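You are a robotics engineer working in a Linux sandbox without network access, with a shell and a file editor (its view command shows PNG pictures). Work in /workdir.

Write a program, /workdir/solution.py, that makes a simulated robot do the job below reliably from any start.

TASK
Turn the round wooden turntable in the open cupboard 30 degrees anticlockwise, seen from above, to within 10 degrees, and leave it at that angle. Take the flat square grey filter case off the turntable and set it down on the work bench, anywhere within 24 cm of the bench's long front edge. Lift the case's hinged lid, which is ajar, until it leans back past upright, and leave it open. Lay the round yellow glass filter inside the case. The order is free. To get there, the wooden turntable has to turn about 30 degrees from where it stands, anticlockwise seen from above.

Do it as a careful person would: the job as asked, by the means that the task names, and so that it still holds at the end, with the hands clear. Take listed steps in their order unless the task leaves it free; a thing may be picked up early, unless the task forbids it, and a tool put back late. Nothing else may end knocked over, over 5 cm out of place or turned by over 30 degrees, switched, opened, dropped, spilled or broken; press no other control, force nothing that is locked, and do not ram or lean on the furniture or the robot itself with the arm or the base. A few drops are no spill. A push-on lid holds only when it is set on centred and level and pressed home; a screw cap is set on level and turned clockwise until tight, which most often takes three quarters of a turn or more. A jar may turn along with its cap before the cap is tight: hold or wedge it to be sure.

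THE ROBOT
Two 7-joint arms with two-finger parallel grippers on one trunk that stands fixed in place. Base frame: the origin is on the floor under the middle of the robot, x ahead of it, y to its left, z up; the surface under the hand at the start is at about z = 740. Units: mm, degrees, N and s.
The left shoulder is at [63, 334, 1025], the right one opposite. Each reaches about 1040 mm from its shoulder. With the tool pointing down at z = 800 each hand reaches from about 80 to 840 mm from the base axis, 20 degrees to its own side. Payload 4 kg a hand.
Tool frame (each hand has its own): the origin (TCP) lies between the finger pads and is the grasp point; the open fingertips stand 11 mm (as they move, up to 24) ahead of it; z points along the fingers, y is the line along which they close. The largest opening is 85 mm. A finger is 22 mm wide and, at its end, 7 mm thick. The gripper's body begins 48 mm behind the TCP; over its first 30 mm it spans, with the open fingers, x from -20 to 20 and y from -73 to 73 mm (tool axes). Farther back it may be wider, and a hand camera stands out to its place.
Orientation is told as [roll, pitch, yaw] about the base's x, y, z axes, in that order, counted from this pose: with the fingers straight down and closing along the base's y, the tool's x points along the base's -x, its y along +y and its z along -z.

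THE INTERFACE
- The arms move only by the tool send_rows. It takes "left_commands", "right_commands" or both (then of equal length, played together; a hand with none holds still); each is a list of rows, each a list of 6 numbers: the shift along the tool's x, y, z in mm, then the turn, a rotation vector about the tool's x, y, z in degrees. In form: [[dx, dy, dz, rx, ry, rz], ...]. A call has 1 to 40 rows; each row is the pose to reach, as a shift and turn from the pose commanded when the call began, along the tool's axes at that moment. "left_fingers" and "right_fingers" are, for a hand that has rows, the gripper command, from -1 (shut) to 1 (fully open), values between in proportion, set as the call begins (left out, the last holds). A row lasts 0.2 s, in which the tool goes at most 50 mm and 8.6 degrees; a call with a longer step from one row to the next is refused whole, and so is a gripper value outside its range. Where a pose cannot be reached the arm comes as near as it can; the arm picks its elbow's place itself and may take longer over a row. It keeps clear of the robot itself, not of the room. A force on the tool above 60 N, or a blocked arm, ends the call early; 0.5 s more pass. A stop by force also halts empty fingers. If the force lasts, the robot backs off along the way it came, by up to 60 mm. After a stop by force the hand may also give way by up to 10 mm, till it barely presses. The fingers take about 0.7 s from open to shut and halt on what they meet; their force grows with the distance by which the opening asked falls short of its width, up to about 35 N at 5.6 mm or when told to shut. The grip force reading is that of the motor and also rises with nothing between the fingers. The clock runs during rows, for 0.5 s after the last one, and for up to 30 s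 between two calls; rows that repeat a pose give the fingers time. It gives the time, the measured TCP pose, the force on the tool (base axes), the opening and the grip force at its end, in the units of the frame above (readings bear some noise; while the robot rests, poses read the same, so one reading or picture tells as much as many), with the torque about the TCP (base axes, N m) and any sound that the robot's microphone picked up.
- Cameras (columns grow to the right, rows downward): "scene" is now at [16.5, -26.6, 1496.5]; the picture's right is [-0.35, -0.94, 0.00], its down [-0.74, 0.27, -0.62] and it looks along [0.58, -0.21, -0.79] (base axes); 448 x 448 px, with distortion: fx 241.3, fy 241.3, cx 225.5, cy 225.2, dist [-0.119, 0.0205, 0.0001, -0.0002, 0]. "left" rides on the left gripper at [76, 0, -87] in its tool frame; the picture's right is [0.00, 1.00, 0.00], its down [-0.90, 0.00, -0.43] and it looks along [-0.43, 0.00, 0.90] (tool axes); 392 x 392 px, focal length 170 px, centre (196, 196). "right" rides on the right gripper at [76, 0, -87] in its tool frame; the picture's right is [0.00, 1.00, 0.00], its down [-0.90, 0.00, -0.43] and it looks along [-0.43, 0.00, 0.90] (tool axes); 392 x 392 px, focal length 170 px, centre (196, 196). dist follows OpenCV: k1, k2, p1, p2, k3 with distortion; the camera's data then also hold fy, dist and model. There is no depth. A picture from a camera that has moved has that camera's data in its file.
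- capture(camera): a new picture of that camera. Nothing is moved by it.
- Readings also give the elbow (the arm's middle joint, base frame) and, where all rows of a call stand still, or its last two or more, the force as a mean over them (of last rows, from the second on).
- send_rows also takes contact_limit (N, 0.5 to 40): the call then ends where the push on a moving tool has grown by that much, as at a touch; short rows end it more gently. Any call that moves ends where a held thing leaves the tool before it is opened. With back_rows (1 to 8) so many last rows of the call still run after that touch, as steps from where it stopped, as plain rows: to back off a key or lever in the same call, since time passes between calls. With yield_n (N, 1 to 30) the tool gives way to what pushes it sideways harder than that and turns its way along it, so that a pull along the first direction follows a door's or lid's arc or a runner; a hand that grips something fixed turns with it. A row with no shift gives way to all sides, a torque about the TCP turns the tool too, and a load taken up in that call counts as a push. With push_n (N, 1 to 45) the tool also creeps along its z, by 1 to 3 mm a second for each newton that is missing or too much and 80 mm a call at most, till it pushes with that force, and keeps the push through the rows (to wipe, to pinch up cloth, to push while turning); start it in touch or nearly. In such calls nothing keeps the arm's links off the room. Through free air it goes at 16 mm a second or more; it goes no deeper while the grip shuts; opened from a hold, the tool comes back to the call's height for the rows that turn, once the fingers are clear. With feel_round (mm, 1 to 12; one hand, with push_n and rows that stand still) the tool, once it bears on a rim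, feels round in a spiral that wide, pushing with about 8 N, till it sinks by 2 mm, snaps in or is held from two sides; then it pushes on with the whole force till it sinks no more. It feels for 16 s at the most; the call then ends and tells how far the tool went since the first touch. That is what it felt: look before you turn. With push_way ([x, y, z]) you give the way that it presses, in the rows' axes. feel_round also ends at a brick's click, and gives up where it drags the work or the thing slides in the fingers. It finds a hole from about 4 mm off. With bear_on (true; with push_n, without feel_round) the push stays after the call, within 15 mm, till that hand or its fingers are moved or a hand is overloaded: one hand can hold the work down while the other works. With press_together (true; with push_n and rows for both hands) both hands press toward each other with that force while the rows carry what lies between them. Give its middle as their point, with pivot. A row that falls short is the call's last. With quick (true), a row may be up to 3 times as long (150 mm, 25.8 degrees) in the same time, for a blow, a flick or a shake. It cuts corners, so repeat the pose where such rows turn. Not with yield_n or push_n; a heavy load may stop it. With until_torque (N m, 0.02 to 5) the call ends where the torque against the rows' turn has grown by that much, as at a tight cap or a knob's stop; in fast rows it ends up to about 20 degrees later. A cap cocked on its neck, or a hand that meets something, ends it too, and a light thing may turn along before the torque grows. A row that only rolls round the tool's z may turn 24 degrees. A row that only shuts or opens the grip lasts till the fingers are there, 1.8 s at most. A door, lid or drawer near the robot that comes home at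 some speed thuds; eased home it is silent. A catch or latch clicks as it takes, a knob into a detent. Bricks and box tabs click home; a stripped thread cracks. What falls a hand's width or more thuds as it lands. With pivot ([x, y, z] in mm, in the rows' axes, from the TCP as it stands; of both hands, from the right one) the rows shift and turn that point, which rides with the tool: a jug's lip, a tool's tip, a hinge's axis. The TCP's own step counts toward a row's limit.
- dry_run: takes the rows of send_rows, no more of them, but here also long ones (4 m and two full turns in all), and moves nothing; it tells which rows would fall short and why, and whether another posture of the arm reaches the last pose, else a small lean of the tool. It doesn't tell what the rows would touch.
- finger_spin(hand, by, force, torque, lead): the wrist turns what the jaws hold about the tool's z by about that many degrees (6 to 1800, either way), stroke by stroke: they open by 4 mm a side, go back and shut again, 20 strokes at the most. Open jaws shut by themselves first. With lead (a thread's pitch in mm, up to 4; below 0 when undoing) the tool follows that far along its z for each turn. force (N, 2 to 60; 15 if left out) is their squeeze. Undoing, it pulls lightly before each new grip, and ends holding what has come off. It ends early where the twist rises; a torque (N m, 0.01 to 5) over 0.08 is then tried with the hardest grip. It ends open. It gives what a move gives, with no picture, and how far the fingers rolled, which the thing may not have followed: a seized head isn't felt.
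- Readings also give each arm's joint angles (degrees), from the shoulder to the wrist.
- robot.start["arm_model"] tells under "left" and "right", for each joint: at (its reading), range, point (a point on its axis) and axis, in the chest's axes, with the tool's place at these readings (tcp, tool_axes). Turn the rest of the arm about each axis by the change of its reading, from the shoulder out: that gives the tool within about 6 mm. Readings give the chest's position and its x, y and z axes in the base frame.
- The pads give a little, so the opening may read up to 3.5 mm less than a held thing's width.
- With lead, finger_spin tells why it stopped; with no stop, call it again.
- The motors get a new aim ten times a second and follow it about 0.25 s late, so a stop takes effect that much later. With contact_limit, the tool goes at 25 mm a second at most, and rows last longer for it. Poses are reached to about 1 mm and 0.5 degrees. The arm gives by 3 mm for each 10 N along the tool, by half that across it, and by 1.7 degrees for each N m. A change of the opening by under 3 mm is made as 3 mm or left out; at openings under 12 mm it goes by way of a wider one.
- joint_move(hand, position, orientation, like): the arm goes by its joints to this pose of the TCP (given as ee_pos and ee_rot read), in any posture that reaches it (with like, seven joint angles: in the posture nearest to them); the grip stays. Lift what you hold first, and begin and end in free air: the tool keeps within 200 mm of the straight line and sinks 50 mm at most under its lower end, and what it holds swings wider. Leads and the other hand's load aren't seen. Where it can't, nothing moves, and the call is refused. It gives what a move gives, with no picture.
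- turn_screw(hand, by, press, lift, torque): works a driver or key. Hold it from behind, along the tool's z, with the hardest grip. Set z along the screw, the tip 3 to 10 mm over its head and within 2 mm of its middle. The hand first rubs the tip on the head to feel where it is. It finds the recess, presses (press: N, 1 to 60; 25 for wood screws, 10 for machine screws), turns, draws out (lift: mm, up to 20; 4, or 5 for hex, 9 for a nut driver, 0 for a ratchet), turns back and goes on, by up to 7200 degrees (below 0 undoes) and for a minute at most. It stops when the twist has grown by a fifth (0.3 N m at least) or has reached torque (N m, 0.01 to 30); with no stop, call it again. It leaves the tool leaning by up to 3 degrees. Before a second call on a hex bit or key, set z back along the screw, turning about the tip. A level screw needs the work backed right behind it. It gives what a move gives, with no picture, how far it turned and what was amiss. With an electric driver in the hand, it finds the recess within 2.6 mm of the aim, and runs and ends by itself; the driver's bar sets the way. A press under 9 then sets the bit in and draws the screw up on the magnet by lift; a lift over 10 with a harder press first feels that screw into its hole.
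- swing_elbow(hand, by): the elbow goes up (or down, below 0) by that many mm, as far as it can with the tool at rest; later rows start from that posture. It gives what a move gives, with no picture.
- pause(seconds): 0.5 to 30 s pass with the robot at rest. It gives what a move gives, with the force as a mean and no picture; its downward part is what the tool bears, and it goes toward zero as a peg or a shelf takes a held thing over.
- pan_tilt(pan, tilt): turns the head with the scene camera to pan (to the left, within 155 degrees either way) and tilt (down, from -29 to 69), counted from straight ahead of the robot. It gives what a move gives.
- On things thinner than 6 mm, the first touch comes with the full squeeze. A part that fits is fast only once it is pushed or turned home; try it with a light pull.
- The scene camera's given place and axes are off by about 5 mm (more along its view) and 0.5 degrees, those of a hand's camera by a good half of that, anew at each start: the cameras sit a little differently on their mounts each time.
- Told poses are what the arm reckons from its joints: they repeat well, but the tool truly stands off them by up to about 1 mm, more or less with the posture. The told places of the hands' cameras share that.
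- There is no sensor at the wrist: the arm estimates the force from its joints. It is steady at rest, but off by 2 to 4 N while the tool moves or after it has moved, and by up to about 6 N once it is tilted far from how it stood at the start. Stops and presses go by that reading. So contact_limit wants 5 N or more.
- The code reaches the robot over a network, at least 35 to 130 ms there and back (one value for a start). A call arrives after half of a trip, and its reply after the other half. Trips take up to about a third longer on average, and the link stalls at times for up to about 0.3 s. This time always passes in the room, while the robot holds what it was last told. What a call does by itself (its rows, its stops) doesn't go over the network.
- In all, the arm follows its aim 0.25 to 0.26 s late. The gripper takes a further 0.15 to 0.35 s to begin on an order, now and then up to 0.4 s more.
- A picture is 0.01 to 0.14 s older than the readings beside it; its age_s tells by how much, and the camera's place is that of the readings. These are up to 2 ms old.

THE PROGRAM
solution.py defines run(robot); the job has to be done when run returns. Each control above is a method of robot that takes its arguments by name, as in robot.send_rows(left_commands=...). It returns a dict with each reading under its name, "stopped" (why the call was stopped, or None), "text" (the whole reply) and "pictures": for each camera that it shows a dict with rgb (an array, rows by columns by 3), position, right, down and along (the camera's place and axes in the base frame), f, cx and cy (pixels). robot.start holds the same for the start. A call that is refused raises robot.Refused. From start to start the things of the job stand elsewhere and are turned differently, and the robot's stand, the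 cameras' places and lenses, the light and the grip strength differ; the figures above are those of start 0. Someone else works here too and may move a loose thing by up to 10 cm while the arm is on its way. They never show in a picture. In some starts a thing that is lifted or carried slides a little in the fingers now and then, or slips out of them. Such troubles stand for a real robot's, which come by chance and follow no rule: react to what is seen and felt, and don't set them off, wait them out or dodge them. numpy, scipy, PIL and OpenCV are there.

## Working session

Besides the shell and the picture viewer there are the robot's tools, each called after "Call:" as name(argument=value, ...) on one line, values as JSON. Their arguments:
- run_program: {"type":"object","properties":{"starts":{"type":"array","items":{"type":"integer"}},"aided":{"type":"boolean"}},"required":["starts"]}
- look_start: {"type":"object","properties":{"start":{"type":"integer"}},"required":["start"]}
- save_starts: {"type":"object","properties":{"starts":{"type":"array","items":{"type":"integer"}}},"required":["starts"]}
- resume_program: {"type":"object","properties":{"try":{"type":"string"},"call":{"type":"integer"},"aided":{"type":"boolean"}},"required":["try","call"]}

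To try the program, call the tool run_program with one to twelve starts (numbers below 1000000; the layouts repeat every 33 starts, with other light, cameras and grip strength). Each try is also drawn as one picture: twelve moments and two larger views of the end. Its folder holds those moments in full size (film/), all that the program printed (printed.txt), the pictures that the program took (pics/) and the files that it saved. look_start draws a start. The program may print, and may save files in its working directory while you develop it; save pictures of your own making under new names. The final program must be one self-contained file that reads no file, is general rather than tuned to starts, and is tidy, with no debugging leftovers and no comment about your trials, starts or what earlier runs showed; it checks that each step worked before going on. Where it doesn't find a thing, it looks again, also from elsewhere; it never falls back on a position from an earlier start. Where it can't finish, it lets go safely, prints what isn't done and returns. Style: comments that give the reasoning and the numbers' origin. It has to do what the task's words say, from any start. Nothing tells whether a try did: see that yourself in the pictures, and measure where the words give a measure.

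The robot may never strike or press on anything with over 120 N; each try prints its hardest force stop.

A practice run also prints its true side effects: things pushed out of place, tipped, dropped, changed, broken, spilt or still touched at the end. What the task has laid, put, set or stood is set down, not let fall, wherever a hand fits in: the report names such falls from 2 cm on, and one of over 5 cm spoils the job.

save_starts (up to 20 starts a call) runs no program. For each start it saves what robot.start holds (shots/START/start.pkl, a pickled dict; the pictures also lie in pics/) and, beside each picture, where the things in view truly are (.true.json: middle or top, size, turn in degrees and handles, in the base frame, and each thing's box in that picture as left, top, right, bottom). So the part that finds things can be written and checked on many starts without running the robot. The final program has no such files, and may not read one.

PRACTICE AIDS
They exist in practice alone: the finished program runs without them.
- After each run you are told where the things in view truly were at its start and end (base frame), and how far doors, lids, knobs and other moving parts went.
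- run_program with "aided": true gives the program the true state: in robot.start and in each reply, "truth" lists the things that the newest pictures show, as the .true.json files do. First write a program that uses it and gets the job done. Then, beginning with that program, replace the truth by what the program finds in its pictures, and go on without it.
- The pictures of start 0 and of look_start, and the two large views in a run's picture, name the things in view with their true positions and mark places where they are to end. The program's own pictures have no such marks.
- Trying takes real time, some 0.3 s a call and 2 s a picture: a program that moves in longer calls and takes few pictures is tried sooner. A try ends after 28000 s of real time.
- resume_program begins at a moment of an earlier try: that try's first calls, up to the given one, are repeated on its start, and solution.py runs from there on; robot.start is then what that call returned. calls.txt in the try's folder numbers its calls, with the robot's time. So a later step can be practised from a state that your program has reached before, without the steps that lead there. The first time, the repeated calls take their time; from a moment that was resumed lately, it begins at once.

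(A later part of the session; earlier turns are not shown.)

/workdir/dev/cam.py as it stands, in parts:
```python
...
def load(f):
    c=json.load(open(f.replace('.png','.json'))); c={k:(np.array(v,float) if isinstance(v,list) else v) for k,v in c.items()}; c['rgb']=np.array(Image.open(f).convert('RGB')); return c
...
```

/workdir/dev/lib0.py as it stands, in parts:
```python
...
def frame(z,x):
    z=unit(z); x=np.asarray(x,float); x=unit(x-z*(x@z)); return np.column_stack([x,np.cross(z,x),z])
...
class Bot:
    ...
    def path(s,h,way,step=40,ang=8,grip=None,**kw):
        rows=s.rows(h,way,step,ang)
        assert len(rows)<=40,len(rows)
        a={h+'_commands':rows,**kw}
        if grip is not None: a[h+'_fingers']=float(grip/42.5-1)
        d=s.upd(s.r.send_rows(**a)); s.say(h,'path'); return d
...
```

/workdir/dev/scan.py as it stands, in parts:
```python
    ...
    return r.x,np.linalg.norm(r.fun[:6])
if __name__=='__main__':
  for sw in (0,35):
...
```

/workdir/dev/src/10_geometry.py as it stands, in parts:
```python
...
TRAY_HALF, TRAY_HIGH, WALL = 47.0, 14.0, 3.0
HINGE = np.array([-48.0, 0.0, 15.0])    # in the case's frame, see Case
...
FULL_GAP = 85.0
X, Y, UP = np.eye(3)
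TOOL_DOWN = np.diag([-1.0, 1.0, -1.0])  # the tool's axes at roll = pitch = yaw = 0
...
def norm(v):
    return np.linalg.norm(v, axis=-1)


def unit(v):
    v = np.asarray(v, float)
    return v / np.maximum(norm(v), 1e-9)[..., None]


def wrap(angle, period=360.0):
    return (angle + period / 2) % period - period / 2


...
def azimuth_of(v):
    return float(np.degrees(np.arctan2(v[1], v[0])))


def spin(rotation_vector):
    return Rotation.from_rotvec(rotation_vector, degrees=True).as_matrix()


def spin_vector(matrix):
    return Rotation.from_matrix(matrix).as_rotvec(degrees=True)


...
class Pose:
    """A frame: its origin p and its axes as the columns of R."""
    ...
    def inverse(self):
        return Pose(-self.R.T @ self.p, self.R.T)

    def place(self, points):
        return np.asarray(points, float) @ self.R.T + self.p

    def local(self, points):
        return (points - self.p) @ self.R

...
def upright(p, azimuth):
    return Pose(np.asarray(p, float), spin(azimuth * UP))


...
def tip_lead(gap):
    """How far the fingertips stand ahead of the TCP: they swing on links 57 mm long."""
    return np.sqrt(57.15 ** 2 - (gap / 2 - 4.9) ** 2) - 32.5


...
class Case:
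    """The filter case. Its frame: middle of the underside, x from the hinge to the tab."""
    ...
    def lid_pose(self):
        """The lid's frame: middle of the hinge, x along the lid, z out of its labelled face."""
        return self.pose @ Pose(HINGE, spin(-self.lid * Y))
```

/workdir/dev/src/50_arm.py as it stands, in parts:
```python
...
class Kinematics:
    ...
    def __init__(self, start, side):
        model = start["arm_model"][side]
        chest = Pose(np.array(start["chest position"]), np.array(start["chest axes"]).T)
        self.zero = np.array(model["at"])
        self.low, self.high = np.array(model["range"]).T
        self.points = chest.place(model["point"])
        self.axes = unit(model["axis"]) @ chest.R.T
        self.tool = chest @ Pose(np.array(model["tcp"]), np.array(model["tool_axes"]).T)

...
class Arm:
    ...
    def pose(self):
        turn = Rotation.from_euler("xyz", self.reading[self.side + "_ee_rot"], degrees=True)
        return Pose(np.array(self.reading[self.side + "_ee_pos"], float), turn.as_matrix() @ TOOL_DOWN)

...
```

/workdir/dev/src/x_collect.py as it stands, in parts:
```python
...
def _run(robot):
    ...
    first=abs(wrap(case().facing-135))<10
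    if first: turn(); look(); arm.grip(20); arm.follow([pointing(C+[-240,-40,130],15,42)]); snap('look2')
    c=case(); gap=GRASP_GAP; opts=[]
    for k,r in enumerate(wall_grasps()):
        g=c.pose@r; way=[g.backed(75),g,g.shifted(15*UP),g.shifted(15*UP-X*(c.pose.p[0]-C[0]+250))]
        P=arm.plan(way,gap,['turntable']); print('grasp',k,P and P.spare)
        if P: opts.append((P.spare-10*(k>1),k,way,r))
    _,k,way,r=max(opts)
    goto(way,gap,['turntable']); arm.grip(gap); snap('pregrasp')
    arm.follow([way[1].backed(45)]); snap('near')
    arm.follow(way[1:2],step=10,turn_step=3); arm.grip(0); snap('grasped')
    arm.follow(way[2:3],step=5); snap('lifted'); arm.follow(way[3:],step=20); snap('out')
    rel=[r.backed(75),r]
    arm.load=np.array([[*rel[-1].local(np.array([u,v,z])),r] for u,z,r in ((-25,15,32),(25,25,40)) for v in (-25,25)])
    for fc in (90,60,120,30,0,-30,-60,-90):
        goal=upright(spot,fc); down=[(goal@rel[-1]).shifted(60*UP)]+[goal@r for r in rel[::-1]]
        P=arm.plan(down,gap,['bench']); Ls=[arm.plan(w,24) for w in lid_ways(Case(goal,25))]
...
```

```bash
cd /workdir && cat > dev/src/20_vision.py <<'E'
# ---------------------------------------------------------------------------------------
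# Pictures, and fitting outlines to them
# ---------------------------------------------------------------------------------------

def blurred(image, sigma):
    return cv2.GaussianBlur(image, (0, 0), sigma)


class View:
    """A picture with its camera; `mount` corrects where the camera is told to be."""

    def __init__(self, picture, mount=Pose(np.zeros(3), np.eye(3))):
        self.rgb = np.asarray(picture["rgb"], np.float32)
        axes = np.column_stack([picture["right"], picture["down"], picture["along"]])
        self.pose = Pose(np.array(picture["position"], float), spin(spin_vector(axes))) @ mount
        self.focal = np.array([picture["f"], picture.get("fy", picture["f"])])
        self.centre = np.array([picture["cx"], picture["cy"]]) - 0.5    # counted from pixel middles
        self.bend = picture.get("dist", (0.0, 0.0))[:2]
        # Gradients of the logarithm don't depend on the light. Dividing by those round
        # about lets a faint clean edge count as much as a strong one, and wood grain less.
        level = blurred(np.log(self.rgb + 20), 0.7)
        du, dv = (cv2.Sobel(level, cv2.CV_32F, a, 1 - a, scale=1 / 8) for a in (1, 0))
        tensor = np.stack([du * du, du * dv, dv * dv], axis=-1).mean(axis=2)
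        usual = blurred(np.sqrt(tensor[..., 0] + tensor[..., 2]), 3.0) + 0.025
        self.tensor = tensor / usual[..., None] ** 2

    def project(self, points):
        inside = self.pose.local(points)
        flat = inside[..., :2] / np.maximum(inside[..., 2:], 1e-3)
        r2 = np.minimum((flat ** 2).sum(axis=-1, keepdims=True), 3.0)
        return self.centre + self.focal * flat * (1 + self.bend[0] * r2 + self.bend[1] * r2 ** 2)

    def sample(self, image, points):
        """An image's values where a 2-D array of points shows; 0 outside the picture."""
        pixels = np.clip(self.project(points), -9, 9999).astype(np.float32)
        return cv2.remap(image, pixels, None, cv2.INTER_LINEAR)

    def edge_strength(self, points, directions, blur=0.0):
        """How well the picture has an edge at each point that runs in the given direction."""
        du, dv = np.moveaxis(unit(self.project(points + directions) - self.project(points)), -1, 0)
        uu, uv, vv = np.moveaxis(self.sample(blurred(self.tensor, blur) if blur else self.tensor, points), -1, 0)
        along = np.maximum(uu * du * du + 2 * uv * du * dv + vv * dv * dv, 0)
        return np.sqrt(np.maximum(uu + vv - along, 0)) - np.sqrt(along)


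def maximise(score, start, spread, rounds=14, crowd=150):
    """Climb a score of many parameter sets at once by the cross-entropy method."""
    random = np.random.default_rng(0)
    best, shape = np.array(start, float), np.diag(np.square(spread))
    for _ in range(rounds):
        trials = random.multivariate_normal(best, shape, crowd)
        trials[0] = best
        elite = trials[np.argsort(score(trials))[-crowd // 10:]]
        shape = 0.3 * shape + 0.7 * (elite - best).T @ (elite - best) / len(elite)
        best = elite.mean(axis=0)
    return best, float(score(best[None])[0])


def strokes(corners, spacing):
    """Points along a chain of straight lines, each with its direction: shape (n, 2, 3)."""
    corners = np.asarray(corners, float)
    rows = []
    for a, b in zip(corners, corners[1:]):
        count = max(int(round(norm(b - a) / spacing)), 1)
        rows += [(a + (b - a) * (k + 0.5) / count, unit(b - a)) for k in range(count)]
    return np.array(rows)


def oblong(x0, x1, half_width, z, spacing):
    return strokes([(x0, -half_width, z), (x1, -half_width, z), (x1, half_width, z),
                    (x0, half_width, z), (x0, -half_width, z)], spacing)


def grid(xs, ys, z):
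    x, y = np.meshgrid(xs, ys, indexing="ij")
    return np.stack([x, y, np.full(x.shape, float(z))], axis=-1)


E
cat > dev/common.py <<'E'
import time,pickle,glob,sys,os
for _f in sorted(glob.glob('/workdir/dev/src/[0-9]*.py')): exec(compile(open(_f).read(),_f,'exec'))
from PIL import Image,ImageDraw
np.set_printoptions(precision=2,suppress=True,linewidth=200)
def records(pat='0*',tags=None):
    for f in sorted(glob.glob(f'/workdir/runs/{pat}/data.pkl')):
        for r in pickle.load(open(f,'rb')):
            r['run']=f.split('/')[-2]
            if tags is None or r['tag'] in tags: yield r
def true_case(r):
    K=r['truth']; return Case(upright(np.array(K['grey filter case_top']['top'])-3*UP,K['grey filter case']['yaw']-90),K['grey filter case lid']['now'])
def true_C(r): return np.array(r['truth']['wooden turntable']['centre'])+10*UP
def crop(view,pts,size=600,pad=15,marks=None,text='',gain=1.0):
    px=view.project(pts); lo=px.min(0)-pad; hi=px.max(0)+pad; c=(lo+hi)/2; h=(hi-lo).max()/2; s=size/(2*h)
    M=np.array([[s,0,size/2-s*c[0]],[0,s,size/2-s*c[1]]])
    im=Image.fromarray(np.clip(gain*cv2.warpAffine(view.rgb,M,(size,size),flags=cv2.INTER_CUBIC),0,255).astype(np.uint8)); d=ImageDraw.Draw(im)
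    if marks is not None:
        for u,v in view.project(marks)*s+M[:,2]: d.ellipse([u-1,v-1,u+1,v+1],fill=(0,255,0))
    d.text((3,3),text,fill=(0,255,255)); return im
def sheet(ims,cols,out='/workdir/v/a.png'):
    w,h=max(i.width for i in ims),max(i.height for i in ims); W=Image.new('RGB',(w*cols,h*-(-len(ims)//cols)))
    for k,i in enumerate(ims): W.paste(i,(w*(k%cols),h*(k//cols)))
    W.save(out)
E
cat > dev/t1.py <<'E'
from common import *
ims=[]
for r in records('01*',['calib']):
    v=View(r['pic']); T=Pose(r['p'],r['R'])
    if r['run'] in('010_start1','011_start16','011_start20'):
      for s in (-1,1):
        P=np.concatenate([strokes([(11,s*42.5,-27),(11,s*42.5,10.5),(-11,s*42.5,10.5),(-11,s*42.5,-27)],3),strokes([(11,s*42.5,10.5),(11,s*50,10.5),(11,s*50,-27)],3)])[:,0]
        ims.append(crop(v,T.place(P),400,25,T.place(P),r['run']))
print(r['pic']['right'],r['pic']['position'])
sheet(ims,6)
E
cd dev && python3 t1.py
```

```text
[ 0.    1.   -0.01] [ 286.5 -270.1  962.5]
```

View /workdir/v/a.png

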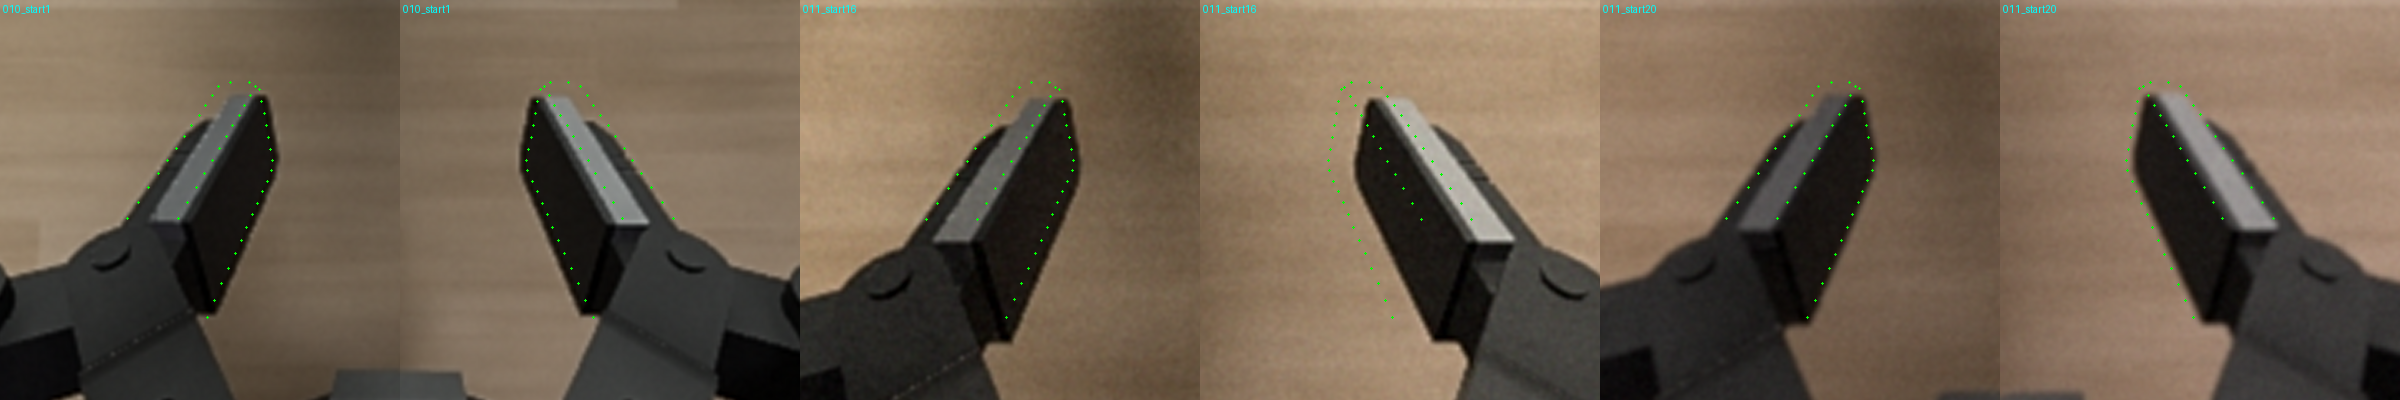

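```bash
cd /workdir/dev && cat > t_ba.py <<'E'
from common import *
from scipy.optimize import least_squares
sift=cv2.SIFT_create(contrastThreshold=0.015); out={}
runs={}
for r in records('01[01]*'):
    if r['cam']=='right' and r['tag'] not in('grasped','lifted','out','over','low','filheld','filover'): runs.setdefault(r['run'],[]).append(r)
for run,rs in runs.items():
    V=[View(r['pic']) for r in rs]; F=[]
    V.append(View(pickle.load(open(f"/workdir/shots/{run.split('start')[1]}/start.pkl",'rb'))['pictures']['right']))
    for v in V:
        g=cv2.resize(cv2.cvtColor(v.rgb.astype(np.uint8),cv2.COLOR_RGB2GRAY),None,fx=2,fy=2,interpolation=cv2.INTER_CUBIC); m=np.zeros(g.shape,np.uint8); m[:430]=1
        k,d=cv2.SIFT_create(0,3,0.015,10,1.6,True).detectAndCompute(g,m); F.append(((np.array([p.pt for p in k])+.5)/2-.5,d))
    A=[]
    for i in range(len(V)):
        for j in range(i):
            if F[i][1] is None or F[j][1] is None or len(F[j][1])<3 or norm(V[i].pose.p-V[j].pose.p)<25: continue
            for a,b in cv2.BFMatcher().knnMatch(F[i][1],F[j][1],k=2):
                if a.distance<0.7*b.distance: A.append((i,j,*F[i][0][a.queryIdx],*F[j][0][a.trainIdx]))
    A=np.array(A); I,J=A[:,0].astype(int),A[:,1].astype(int)
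    P0=np.array([v.pose.p for v in V]); R0=np.array([v.pose.R for v in V])
    def res(x):
        P=P0+R0@x[:3]; R=R0@spin(x[3:6]); f=170.5+x[6]
        a=unit(np.einsum('nij,nj->ni',R[I],np.c_[(A[:,2:4]-195.5)/f,np.ones(len(A))])); b=unit(np.einsum('nij,nj->ni',R[J],np.c_[(A[:,4:6]-195.5)/f,np.ones(len(A))]))
        t=unit(P[I]-P[J]); return 170*(np.cross(a,b)*t).sum(1)/np.sqrt(norm(np.cross(a,t))**2+norm(np.cross(b,t))**2)
    ok=abs(res(np.zeros(7)))<5
    s=least_squares(lambda x:res(x)[ok],np.zeros(7),loss='cauchy',f_scale=0.3); sd=np.sqrt(np.diag(np.linalg.inv(s.jac.T@s.jac)))*0.3
    s2=least_squares(lambda x:res(np.r_[x,0])[ok],np.zeros(6),loss='cauchy',f_scale=0.3)
    print(run,ok.sum(),s.x,np.median(abs(s.fun)).round(2),s2.x); out[run]=s2.x
print(sd); pickle.dump(out,open('mounts.pkl','wb'))
E
python3 t_ba.py
```

```text
010_start1 1103 [-0.85 -0.63 -7.21  0.03  0.16 -0.42  1.23] 0.23 [-0.92 -1.11 -5.82 -0.05  0.17 -0.37]
010_start16 381 [-4.02 -2.39 -7.05  1.43 -0.2  -0.02  9.92] 0.2 [-3.74 -4.66  1.46  0.22 -0.19  0.16]
011_start14 398 [ 7.28  6.61  0.86  0.16 -0.84  0.52  0.49] 0.26 [ 7.19  6.16  1.05  0.08 -0.85  0.56]
011_start15 345 [ -1.13   2.78 -11.41   0.79  -0.15  -0.24   6.72] 0.18 [-1.27 -1.09 -3.21 -0.12 -0.07  0.02]
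011_start16 382 [-3.18 -0.    0.13  0.52 -0.    0.41  2.34] 0.19 [-3.18 -0.07  2.86  0.29  0.04  0.36]
011_start20 460 [-1.58 -1.9  -3.16 -0.25  0.19 -0.69 -0.1 ] 0.43 [-1.61 -1.9  -3.21 -0.23  0.19 -0.7 ]
011_start23 342 [ 6.91  5.36  6.67 -0.12  0.34 -0.98 -1.35] 0.2 [ 3.07  3.56  1.28  0.11  0.37 -1.04]
011_start31 388 [ 1.66  4.64  4.    0.28 -0.25  0.96  1.62] 0.18 [ 2.17  3.22  5.32  0.04 -0.3   0.99]
011_start32 288 [ 4.34  7.74 -3.18  0.33 -0.05  1.14  5.37] 0.22 [ 1.36  1.34  0.9  -0.28  0.05  0.73]
011_start9 713 [ -1.83  -4.13 -10.63   0.33   0.35  -0.34   9.77] 0.31 [ 0.09 -6.44  0.84 -0.63  0.36 -0.53]
[0.49 0.67 1.66 0.09 0.1  0.19 0.9 ]
```

```bash
cd /workdir/dev && cat > t2.py <<'E'
from common import *
def pads(zt=10.5,L=37.5,w=11,g=42.5):
    return np.concatenate([strokes([(w,s*g,zt-L),(w,s*g,zt),(-w,s*g,zt),(-w,s*g,zt-L)],2) for s in (-1,1)]+
       [strokes([(x,s*(g+1),z),(x,s*(g+6),z)],1) for s in (-1,1) for x,z in ((w,zt),(w,zt-L),(-w,zt-L))])
def fit(r,M,start=None):
    v=View(r['pic']); T=v.pose.inverse()@Pose(r['p'],r['R']); P=T.place(M[:,0]); D=M[:,1]@T.R.T; mid=P.mean(0)
    def score(x,blur=0):
        R=spin(x[:,3:]); Q=(P-mid)@R.transpose(0,2,1)+mid+x[:,None,:3]
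        return v.edge_strength(v.pose.place(Q),D@v.pose.R.T,blur).mean(1)-0.002*(x[:,3:]**2).sum(1)
    if start is None: start,_=maximise(lambda x:score(x,1.5),np.zeros(6),[4,4,4,.1,.1,.1],8,800)
    x,s=maximise(score,start,[.7,.7,.7,.4,.4,.4],20)
    R=spin(x[3:]); m=Pose(mid+x[:3]-R@mid,R).inverse()
    return x,s,m
rs=list(records('01[01]*',['calib'])); ims=[]; X0=[]
for r in rs:
    x,s,m=fit(r,pads()); X0.append(x); print(r['run'],m.p,spin_vector(m.R),round(s,2),r['gap'])
    T=Pose(r['p'],r['R']); P=pads()[:,0]; P=P[P[:,1]>0]; ims.append(crop(View(r['pic'],m),T.place(P),400,10,T.place(P),r['run']))
sheet(ims,5)
for L in (35,36,37,37.5,38,39):
    print(L,[np.mean([fit(r,pads(L=L,w=w),x)[1] for r,x in zip(rs[::2],X0[::2])]).round(3) for w in (10.5,11,11.5,12)])
E
python3 t2.py | sed 's/np.float64//g'
```

```text
010_start1 [ 2.05 -2.57 -4.23] [-0.91 -0.7   0.08] 1.52 85.0
010_start16 [-1.04 -0.53  5.58] [-0.66 -0.93  0.48] 1.51 85.1
011_start14 [ 2.68  3.15 -2.23] [-1.7  -1.19  0.29] 1.33 85.2
011_start15 [-0.8  -3.94 -3.12] [-2.54 -0.45  0.13] 1.39 85.2
011_start16 [-1.02 -0.73  5.62] [-0.69 -0.96  0.43] 1.51 85.1
011_start20 [ 1.22 -3.31  1.76] [-2.22 -0.79  0.42] 1.35 85.1
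011_start23 [ 2.56 -0.43  1.36] [-1.84 -0.66 -0.1 ] 1.38 85.1
011_start31 [ 0.4  -0.21 -2.25] [-0.89 -0.55  0.61] 1.48 85.1
011_start32 [0.34 0.88 2.84] [-1.65 -0.77  0.33] 1.29 85.2
011_start9 [ 2.53 -3.81  3.49] [-1.53 -0.95  0.57] 1.45 85.1
35 [(1.406), (1.415), (1.349), (1.246)]
36 [(1.425), (1.438), (1.376), (1.251)]
37 [(1.405), (1.42), (1.365), (1.239)]
37.5 [(1.386), (1.406), (1.356), (1.238)]
38 [(1.355), (1.375), (1.331), (1.239)]
39 [(1.286), (1.307), (1.306), (1.227)]
```

View /workdir/v/a.png

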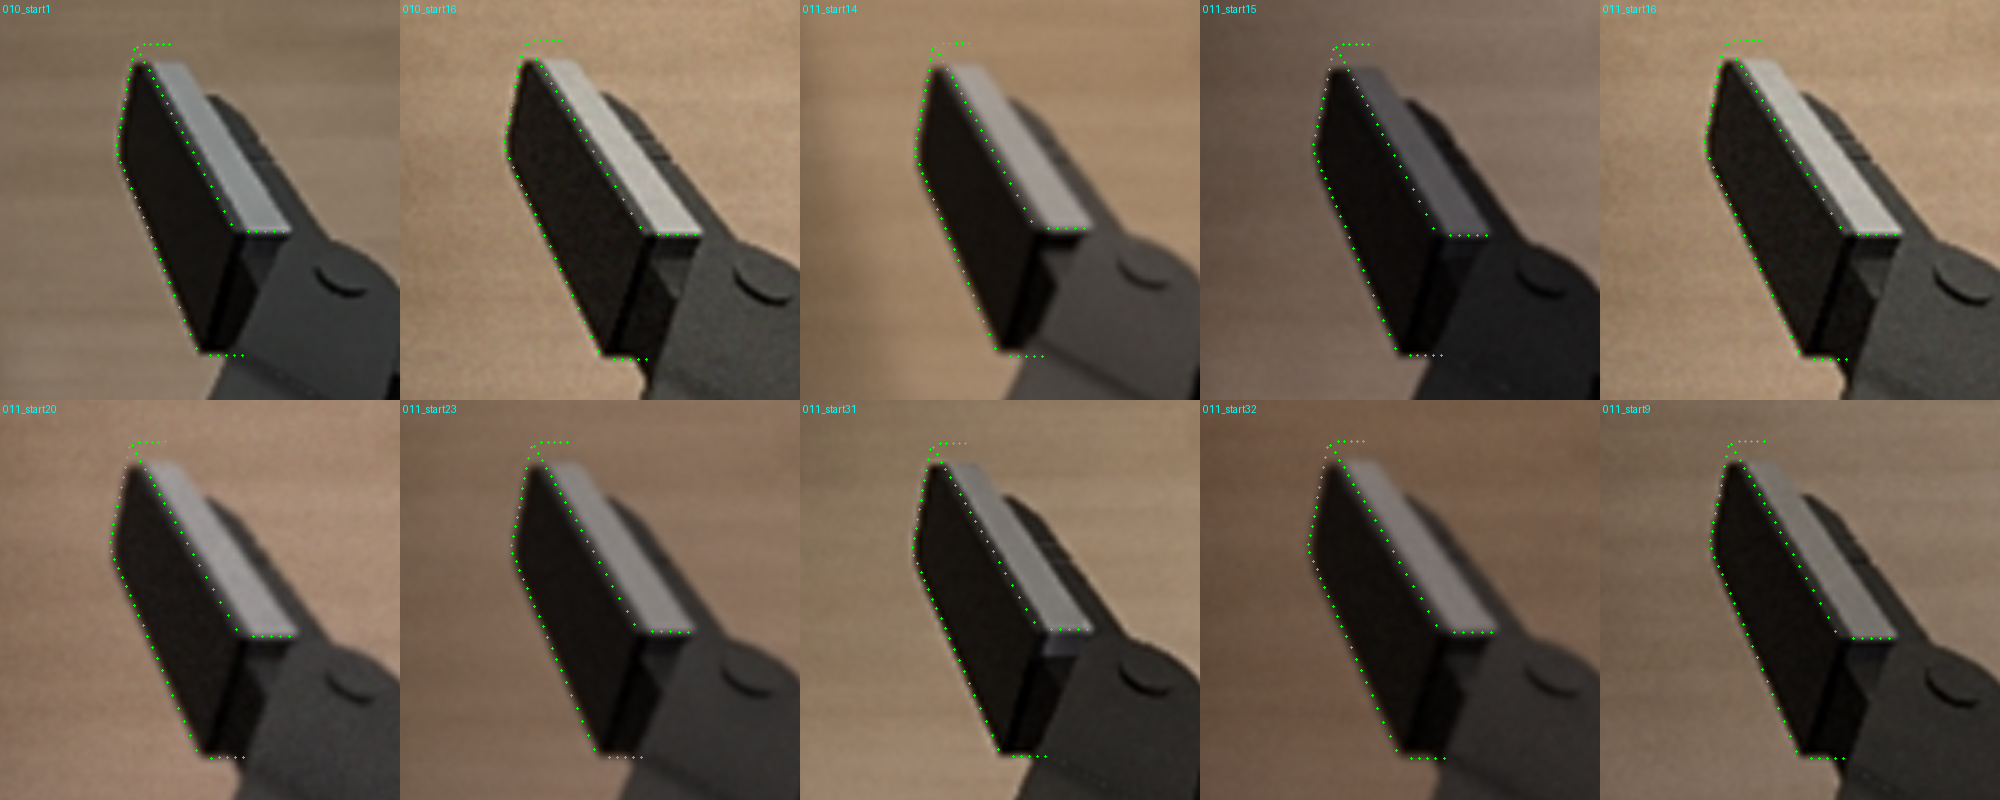

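```bash
cd /workdir/dev && cat > t3.py <<'E'
from common import *
from scipy.optimize import minimize
def seg(a,b,n):
    a,b=np.array(a,float),np.array(b,float); return np.array([(a+(b-a)*(k+1)/(n+1),unit(b-a)) for k in range(n)])
def pads(L=37.5,w=11,d=1.3,t=7,lean=0,zt=10.5):
    g=42.5; o=[]
    for s in (-1,1):
        P=lambda x,y,back:(x,s*(g+y+lean*(back-.5)),zt-L*back)
        o+=[seg(P(w,d,0),P(w,d,1),14),seg(P(w,t,0),P(w,t,1),14),seg(P(-w,0,0),P(-w,0,1),14),seg(P(w,0,0),P(-w,0,0),8),seg(P(w,0,0),P(w,t,0),6),seg(P(w,d,1),P(w,t,1),6),seg(P(-w,0,1),P(-w,5,1),4)]
    return np.concatenate(o)
def fit(r,M,start=None,rot=0.01):
    v=r.setdefault('v',None) or View(r['pic']); r['v']=v; T=v.pose.inverse()@Pose(r['p'],r['R']); P=T.place(M[:,0]); D=M[:,1]@T.R.T; mid=P.mean(0)
    def score(x,blur=0):
        R=spin(x[:,3:]*[rot,rot,1]); Q=(P-mid)@R.transpose(0,2,1)+mid+x[:,None,:3]
        return v.edge_strength(v.pose.place(Q),D@v.pose.R.T,blur).mean(1)-0.002*(x[:,3:]**2).sum(1)
    if start is None: start,_=maximise(lambda x:score(x,1.5),np.zeros(6),[4,4,4,.1,.1,.1],8,800)
    x,s=maximise(score,start,[.5,.5,.5,.3,.3,.3],14,100)
    R=spin(x[3:]*[rot,rot,1]); m=Pose(mid+x[:3]-R@mid,R).inverse()
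    return x,s,m
if __name__=='__main__':
  rs=list(records('01[01]*',['calib'])); del rs[1]; X0=[fit(r,pads())[0] for r in rs]
  f=lambda a:-np.mean([fit(r,pads(*a),x)[1] for r,x in zip(rs,X0)])
  a0=np.array([37.5,11,1.3,7,0]); s=minimize(f,a0,method='Nelder-Mead',options=dict(maxfev=90,initial_simplex=np.r_[[a0],a0+np.diag([-1,.4,.4,-.5,.5])])); print(s.x,s.fun,f(a0))
  for r,x in zip(rs,X0):
    _,sc,m=fit(r,pads(*s.x),x); _,sc2,m2=fit(r,pads(*s.x),x,1); print(r['run'],m.p,spin_vector(m.R),round(sc,2),m2.p,spin_vector(m2.R))
  A=[]
  for k in range(33):
    S=pickle.load(open(f'../shots/{k}/start.pkl','rb'))
    for h in ('left','right'):
        r=dict(pic=S['pictures'][h],p=np.array(S[h+'_ee_pos']),R=Rotation.from_euler('xyz',S[h+'_ee_rot'],degrees=True).as_matrix()@TOOL_DOWN)
        _,sc,m=fit(r,pads(*s.x)); A.append([*m.p,spin_vector(m.R)[2],sc])
        if h=='right' and k in(1,14,15,16,20): print(k,np.array(A[-1]))
  A=np.array(A); print(A.mean(0),np.median(A,0),A.std(0),A.min(0),A.max(0))
E
time python3 t3.py
```

```text
[35.28 10.29  1.75  7.2   0.31] -1.5427546228189002 -1.3286623674573346
010_start1 [ 0.17 -2.34 -4.11] [ 0.    0.   -0.22] 1.65 [-0.6  -1.6  -4.41] [ 0.44  0.27 -0.42]
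011_start14 [-0.42  4.56 -2.74] [ 0.   -0.   -0.28] 1.44 [ 0.2   5.22 -2.8 ] [ 0.4  -0.27 -0.19]
011_start15 [-1.91 -1.26 -4.02] [-0.    0.   -0.05] 1.56 [-1.68 -1.25 -4.03] [ 0.01 -0.09 -0.02]
011_start16 [-3.29 -1.01  5.8 ] [-0.    0.    0.15] 1.64 [-3.09  0.55  5.33] [ 1.   -0.13  0.07]
011_start20 [-0.76 -1.21  1.21] [0.   0.   0.16] 1.46 [-0.72 -1.21  1.2 ] [ 0.01 -0.01  0.17]
011_start23 [0.9  1.05 1.18] [ 0.   -0.   -0.38] 1.49 [1.28 2.31 0.76] [ 0.72 -0.14 -0.28]
011_start31 [-1.  -0.3 -2.2] [-0.    0.    0.36] 1.62 [-0.63  0.47 -2.53] [ 0.4  -0.15  0.44]
011_start32 [-1.59  2.12  2.38] [ 0.01 -0.    0.02] 1.4 [-0.96  2.73  2.31] [ 0.39 -0.25  0.12]
011_start9 [-0.   -2.82  3.16] [0.   0.   0.06] 1.63 [-0.5  -2.45  3.11] [ 0.24  0.21 -0.03]
1 [ 0.38 -1.92 -4.66 -0.28  1.56]
14 [-0.59  4.56 -2.06 -0.3   1.37]
15 [-1.83 -0.95 -4.08 -0.11  1.37]
16 [-3.45 -0.47  5.69 -0.12  1.46]
20 [-0.41 -0.88  0.98  0.25  1.39]
[-0.67 -0.18  0.36 -0.03  1.51] [-0.76 -0.49  0.37 -0.    1.54] [1.62 1.98 3.09 0.25 0.1 ] [-3.76 -4.1  -5.22 -0.56  1.27] [2.87 4.83 9.82 0.56 1.77]
real	0m50.563s
user	0m49.197s
sys	0m1.705s
```

```bash
cd /workdir/dev && cat > src/30_things.py <<'E'
# ---------------------------------------------------------------------------------------
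# Finding things
# ---------------------------------------------------------------------------------------

def camera_mount(view, tool):
    """How far the hand camera sits off its told place, from where it sees the open pads.

    The told place is some millimetres out, which is more than the fingers have to spare
    beside the tray's wall. Gives the correction and how well the pads' outline fitted.
    """
    tip, root, half = tip_lead(FULL_GAP), tip_lead(FULL_GAP) - 35.3, 10.3   # as the pads show
    outline = []
    for side in (-1, 1):
        face, rubber, back = side * (FULL_GAP / 2 + np.array([0, 1.75, 7.2]))
        outline += [strokes([(half, rubber, tip), (half, rubber, root)], 2.5),
                    strokes([(half, back, tip), (half, back, root)], 2.5),
                    strokes([(half, face, tip), (-half, face, tip), (-half, face, root)], 2.5),
                    strokes([(half, face, tip), (half, back, tip)], 1.2),
                    strokes([(half, rubber, root), (half, back, root)], 1.0)]
    outline = np.concatenate(outline)
    seen = view.pose.inverse() @ tool
    points, directions = seen.place(outline[:, 0]), outline[:, 1] @ tool.R.T

    def score(x, blur=0.0):     # x: shift along the camera's axes, roll about its view
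        moved = points @ spin(x[:, 3:] * UP).transpose(0, 2, 1) + x[:, None, :3]
        return view.edge_strength(view.pose.place(moved), directions, blur).mean(axis=1)

    rough, _ = maximise(lambda x: score(x, 1.5), np.zeros(4), [4, 4, 4, 0.1], rounds=8, crowd=1000)
    x, fit = maximise(score, rough, [0.6, 0.6, 0.6, 0.3])
    return Pose(x[:3], spin(x[3] * UP)).inverse(), fit


E
cat >> common.py <<'E'
_M={}
def view_of(r):
    if r['cam']!='right': return View(r['pic'])
    if r['run'] not in _M:
        d='/workdir/runs/'+r['run']+'/mount.pkl'
        if not os.path.exists(d):
            c=next(records(r['run'],['calib'])); m=camera_mount(View(c['pic']),Pose(c['p'],c['R']))[0]; pickle.dump((m.p,m.R),open(d,'wb'))
        _M[r['run']]=Pose(*pickle.load(open(d,'rb')))
    return View(r['pic'],_M[r['run']])
E
cat > t4.py <<'E'
from common import *
def model(c):
    tray=np.concatenate([oblong(-47,47,47,14,6),oblong(-44,44,44,14,6),oblong(-47,47,47,0,6)])[:,0]
    lid=np.concatenate([oblong(1,95,47,1.5,6),oblong(1,95,47,-1.5,6),oblong(30,65,30,1.5,6)])[:,0]
    return np.r_[c.pose.place(tray),c.lid_pose.place(lid)]
ims=[]
for run,tag in (('010_start1','near'),('011_start16','near'),('010_start1','set'),('010_start1','open'),('011_start16','look2'),('010_start1','prelid')):
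    r=next(records(run,[tag])); P=model(true_case(r)); ims.append(crop(view_of(r),P,640,8,P,run+tag,1.3))
sheet(ims,3)
E
python3 t4.py
```

```text
(no output)
```

View /workdir/v/a.png

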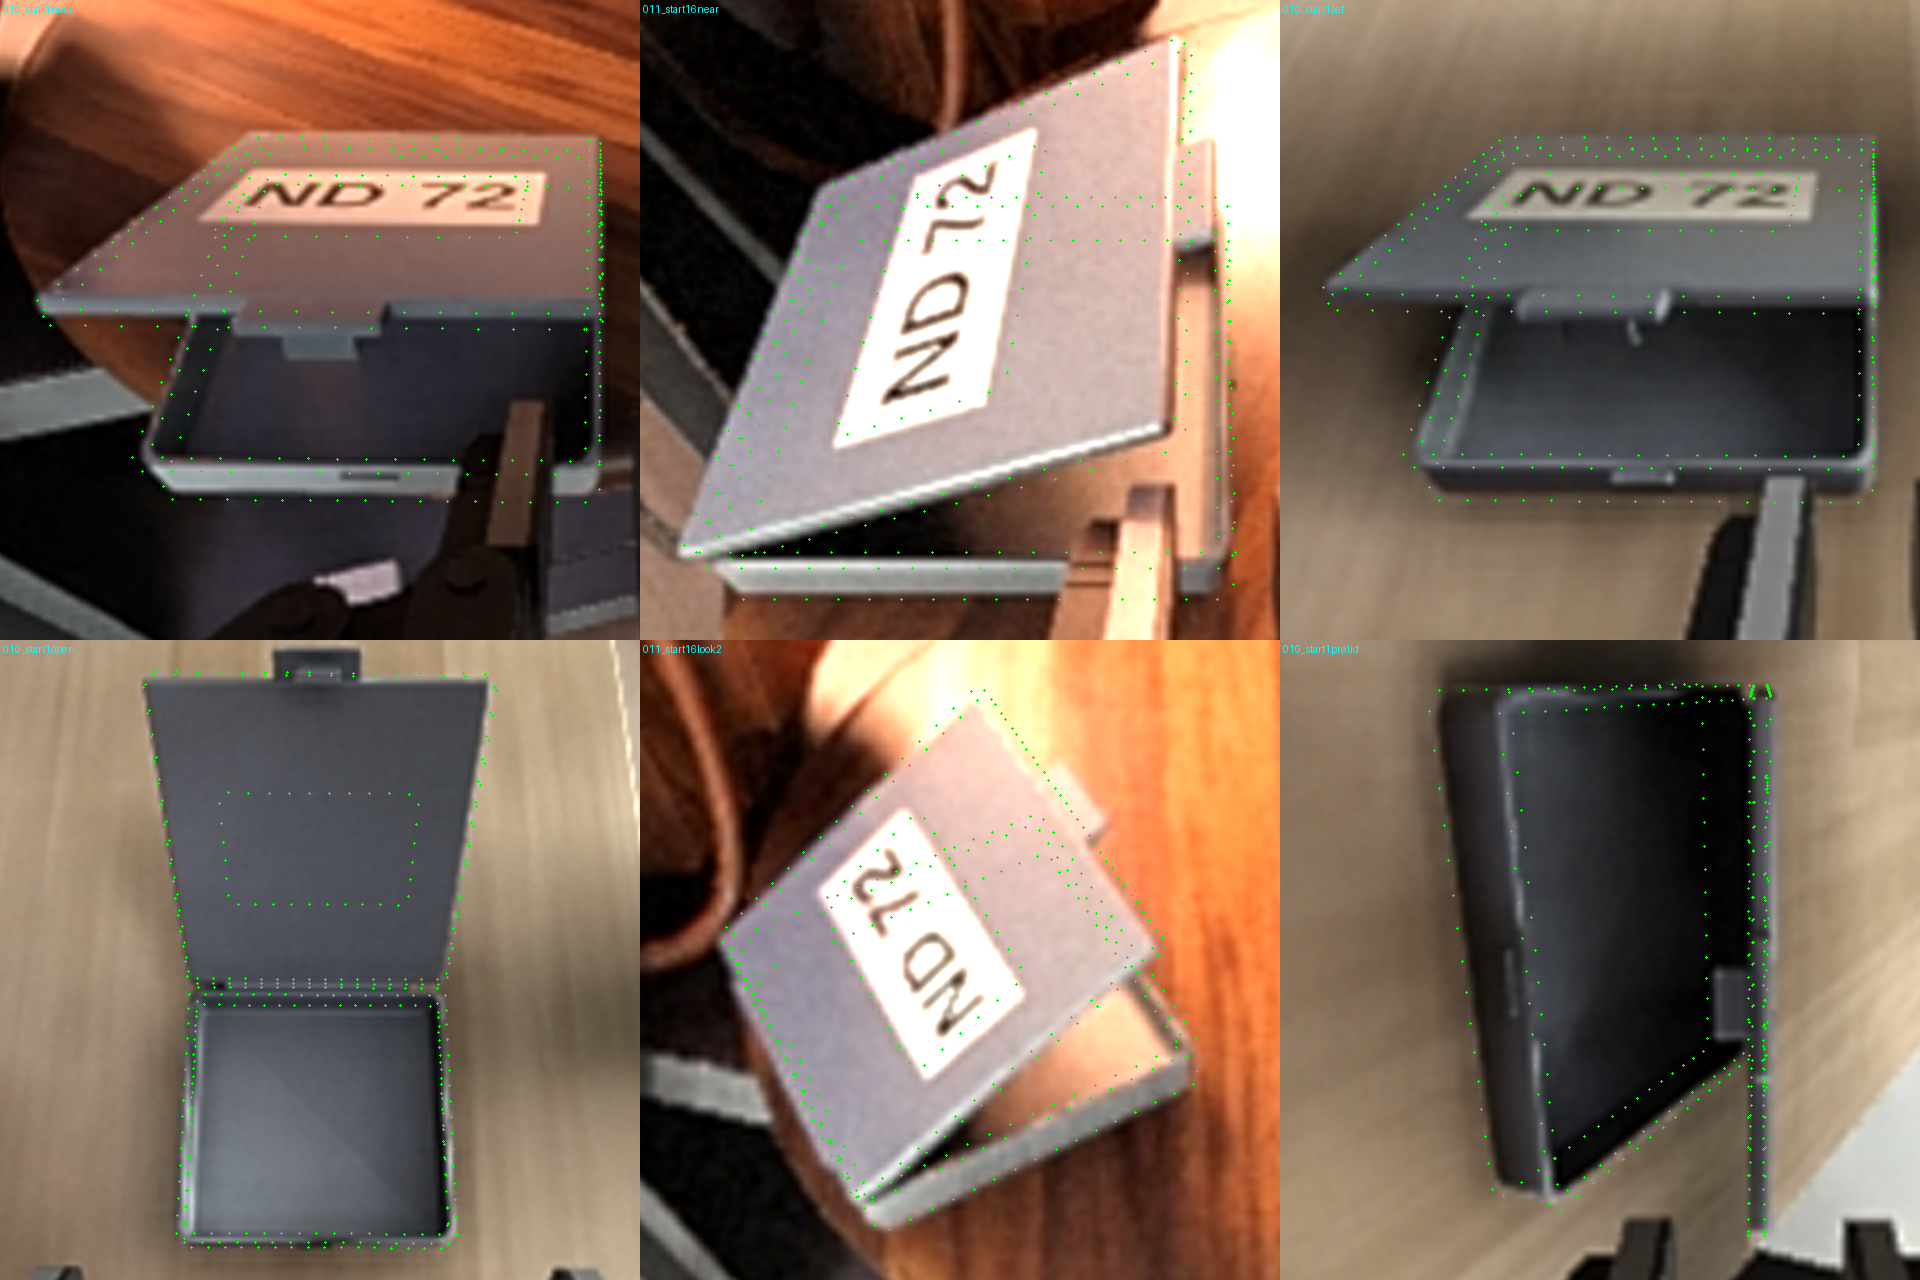

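```bash
cd /workdir/dev && cat >> src/30_things.py <<'E'
DIM = dict(out=46.5, inn=44.5, high=14.0, low=0.5, l0=0.5, l1=94.5, lw=46.5, lt=1.5, lb=-1.0, a0=28.0, a1=61.0, aw=34.5, t1=103.0, tw=12.0)


def hidden(points, eye, low, high):
    """Which points a box hides from the eye; all in the box's frame."""
    toward = eye - points + 1e-9
    a, b = (np.add(low, 0.2) - points) / toward, (np.subtract(high, 0.2) - points) / toward
    return np.maximum(np.minimum(a, b).max(axis=-1), 0) < np.maximum(a, b).min(axis=-1)


def case_outline(case, view, spacing):
    """The case's edges that a view shows, as they look: the corners are a little rounded.

    Gives points with directions (in the tray's or the lid's frame), which of them belong to
    the lid, and their shares of the outline's length in the picture.
    """
    out, inn, high, low, l0, l1, lw, lt, lb, a0, a1, aw, t1, tw = DIM.values()
    tray = np.concatenate([oblong(-half, half, half, z, spacing)
                           for half, z in ((out, high), (inn, high), (out, low))])
    lid = np.concatenate([oblong(l0, l1, lw, lt, spacing), oblong(l0, l1, lw, lb, spacing),
                          oblong(a0, a1, aw, lt, spacing),
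                          strokes([(l1, -tw, lt), (t1, -tw, lt), (t1, tw, lt), (l1, tw, lt)], spacing)])
    blocks = [(case.lid_pose, (l0, -lw, lb), (l1, lw, lt)),
              (case.pose, (-out, -out, low), (out, out, WALL))]
    blocks += [(case.pose @ upright([0, 0, 0], side), (inn, -out, low), (out, out, high))
               for side in (0, 90, 180, 270)]
    outline, on_lid = np.r_[tray, lid], np.arange(len(tray) + len(lid)) >= len(tray)
    (points,), (directions,) = place_outline(outline, on_lid, case, np.zeros((1, 7)))
    shown = ~np.any([hidden(frame.local(points), frame.local(view.pose.p), *corners)
                     for frame, *corners in blocks], axis=0)
    length = norm(view.project(points + directions) - view.project(points))[shown]
    return outline[shown], on_lid[shown], length / max(length.sum(), 1e-9)


def place_outline(outline, on_lid, case, changes):
    """An outline in the base frame for many changes of the case (shift, turn, lid angle)."""
    tray = spin(changes[:, 3:6]) @ case.pose.R
    lid = tray @ spin(-(case.lid + changes[:, 6:]) * Y)
    flat = outline.reshape(-1, 3)
    both = np.where(np.repeat(on_lid, 2)[:, None], flat @ lid.transpose(0, 2, 1), flat @ tray.transpose(0, 2, 1))
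    origin = (case.pose.p + changes[:, :3])[:, None] + on_lid[:, None] * (tray @ HINGE)[:, None]
    return both[:, ::2] + origin, both[:, 1::2]


def fit_case(views, case, reach=3.0, tilt=0.0):
    """The case's pose near a guess (some `reach` mm, `tilt` degrees off), and how well it fits."""
    lift = 0.7 if tilt == 0 else reach
    spread = np.array([reach, reach, lift, tilt, tilt, reach, reach]) + 1e-6
    for blur, spacing, share in ((1.2, 7.0, 1.0), (0.0, 3.5, 0.3)):
        outlines = [case_outline(case, view, spacing) for view in views]

        def score(changes):
            return np.mean([view.edge_strength(*place_outline(outline, on_lid, case, changes), blur) @ weight
                            for view, (outline, on_lid, weight) in zip(views, outlines)], axis=0)

        x, fit = maximise(score, np.zeros(7), share * spread, rounds=12, crowd=200)
        case = Case(Pose(case.pose.p + x[:3], spin(x[3:6]) @ case.pose.R), case.lid + x[6])
    return case, fit


def search_case(views, places, lids):
    """The best fit of the case standing at one of the places, facing any way."""
    middle, guesses = places.mean(axis=0), []
    for facing, lid in itertools.product(range(0, 360, 10), lids):
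        case, score = Case(upright(middle, facing), lid), 0
        for view in views:
            outline, on_lid, weight = case_outline(case, view, 14.0)
            points, directions = place_outline(outline, on_lid, case, np.zeros((1, 7)))
            score += view.edge_strength(points + (places - middle)[:, None], directions, 1.5) @ weight
        guesses.append((score.max(), Case(upright(places[score.argmax()], facing), lid)))
    guesses.sort(key=lambda guess: -guess[0])
    return max((fit_case(views, case, 4.0) for _, case in guesses[:5]), key=lambda found: found[1])


E
cat > t5.py <<'E'
from common import *
rs=[r for r in records('01*',['near','pregrasp','set','open','look2','prelid']) if not (r['run']=='011_start31' and r['tag'] in('near','set')) and r['run']!='010_start16']
V=[view_of(r) for r in rs]; Cs=[true_case(r) for r in rs]; print(len(rs))
def sc(v,c):
    o,l,w=case_outline(c,v,3.5); return (v.edge_strength(*place_outline(o,l,c,np.zeros((1,7))))@w)[0]
for it in range(3):
    if it: Cs=[fit_case([v],true_case(r),1.0)[0] for v,r in zip(V,rs)]
    for k in DIM:
        d0=DIM[k]; ds=np.arange(-1,1.01,.25)*(3 if k[0] in 'at' and it==0 else 1); S=[]
        for d in ds: DIM[k]=d0+d; S.append(np.mean([sc(v,c) for v,c in zip(V,Cs)]))
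        DIM[k]=float(d0+ds[np.argmax(S)])
    print(DIM,max(S))
E={}
for r,v in zip(rs,V):
    t=true_case(r); c,s=fit_case([v],t); T=Pose(r['p'],r['R']); h=upright([0,0,0],azimuth_of(T.R[:,2])).R
    E.setdefault(r['tag'],[]).append([*(c.pose.p-t.pose.p)@h,wrap(c.facing-t.facing),c.lid-t.lid,s])
for k,e in E.items(): print(k,len(e),np.mean(e,0),np.std(e,0))
E
time python3 t5.py
```

```text
45
{'out': 45.5, 'inn': 45.0, 'high': 14.0, 'low': -0.25, 'l0': -0.5, 'l1': 94.25, 'lw': 46.75, 'lt': 1.75, 'lb': 0.0, 'a0': 29.5, 'a1': 61.0, 'aw': 33.75, 't1': 102.25, 'tw': 11.25} 0.8614875258425265
{'out': 45.0, 'inn': 45.25, 'high': 14.0, 'low': -1.25, 'l0': -0.75, 'l1': 94.25, 'lw': 46.75, 'lt': 1.75, 'lb': 0.75, 'a0': 29.5, 'a1': 61.0, 'aw': 34.25, 't1': 101.75, 'tw': 11.25} 1.0785065328108612
{'out': 45.0, 'inn': 45.25, 'high': 14.0, 'low': -2.25, 'l0': -0.75, 'l1': 94.25, 'lw': 46.75, 'lt': 1.75, 'lb': 1.0, 'a0': 29.25, 'a1': 61.0, 'aw': 34.25, 't1': 101.5, 'tw': 11.25} 1.101261803240798
look2 12 [-1.09 -0.28  2.25 -0.13 -1.15  1.02] [1.64 2.02 2.17 0.38 1.12 0.11]
pregrasp 9 [-0.83 -0.23  1.95  0.08 -0.7   1.18] [1.08 1.71 1.69 0.35 1.08 0.11]
near 8 [-0.33 -0.4   1.43 -0.08 -0.16  1.09] [0.76 1.72 1.8  0.37 1.03 0.1 ]
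set 6 [-0.13  0.2   0.   -0.3   0.68  1.01] [1.27 0.89 1.08 0.41 0.21 0.1 ]
prelid 5 [ 4.94  0.92 -2.42  0.23  0.14  1.13] [7.02 1.86 2.11 0.44 1.04 0.09]
open 5 [-1.18  0.15 -1.07  0.06  2.55  1.27] [1.05 1.02 0.81 0.3  0.83 0.12]
real	2m15.295s
user	2m15.120s
sys	0m0.376s
```

```bash
cd /workdir/dev && sed -i 's/^DIM = .*/DIM = dict(out=46.8, inn=44.8, high=14.0, low=0.5, l0=-0.5, l1=94.25, lw=46.75, lt=1.75, lb=-0.5, a0=29.5, a1=61.0, aw=34.0, t1=102.0, tw=11.25)/' src/30_things.py && cat > t6.py <<'E'
from common import *
last=None
for r in records('01*',['near','pregrasp','set','look2']):
    if (r['run']=='011_start31' and r['tag'] in('near','set')) or r['run']=='010_start16': continue
    v=view_of(r); t=true_case(r); c,s=fit_case([v],t); T=Pose(r['p'],r['R']); h=upright([0,0,0],azimuth_of(T.R[:,2])).R
    if r['run']!=last: last=r['run']; print('\n',last[4:],end=' ')
    print(r['tag'],np.r_[(c.pose.p-t.pose.p)@h,c.lid-t.lid].round(1),end=' ')
E
time python3 t6.py
```

```text
 start1 look2 [ 0.4  0.7  0.7 -0.5] look2 [ 1.5  0.   1.4 -1.7] pregrasp [ 0.6 -0.3  0.5 -0.1] near [ 1.5 -0.3 -0.1 -0.1] set [ 1.1  0.1 -0.9  0.2] 
 start14 look2 [ 1.   2.3 -2.9 -1.8] pregrasp [-1.3  0.4  0.3 -1.3] near [-0.4  0.5 -1.   0.3] set [ 1.6  0.8 -2.6  0.5] 
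 start15 look2 [ 0.6  1.5  2.3 -1.5] pregrasp [ 0.8  2.1  1.8 -0.9] near [ 1.1  2.1  0.7 -0.1] set [ 3.   0.2 -0.1 -0. ] 
 start16 look2 [ 0.6  0.1 -1.8  0.2] pregrasp [ 0.9  0.2 -0.3 -0. ] near [ 1.3  0.4 -0.6 -0.1] 
 start20 look2 [-0.7 -0.4  3.1 -1. ] look2 [ 0.7 -0.9  3.5 -2.1] pregrasp [-0.1 -1.1  3.7 -1.3] near [ 1.1 -1.2  3.  -1.2] set [ 2.6 -1.1 -0.1 -0.7] 
 start23 look2 [ 1.8 -2.5 -1.4 -0.3] pregrasp [ 2.6 -3.2  0.2  0.9] near [ 2.4 -2.7 -0.1  0.7] 
 start31 look2 [ 1.5  2.5  1.8 -1.2] pregrasp [ 0.6  1.4  0.2 -0.3] 
 start32 look2 [-3.5  0.9  2.6 -1.8] pregrasp [-1.4  2.4  0.4  0. ] near [-0.8  2.3 -0.1 -0. ] set [ 1.   0.5 -0.7 -0.4] 
 start9 look2 [-1.2 -0.6  1.8  0. ] look2 [ 0.8  0.   0.3 -1.3] pregrasp [ 0.7 -1.6  1.8 -0.2] near [ 0.9 -1.8  1.1 -0.6] set [ 0.9 -0.1 -0.8 -0.4] 
real	0m13.346s
user	0m13.301s
sys	0m0.141s
```

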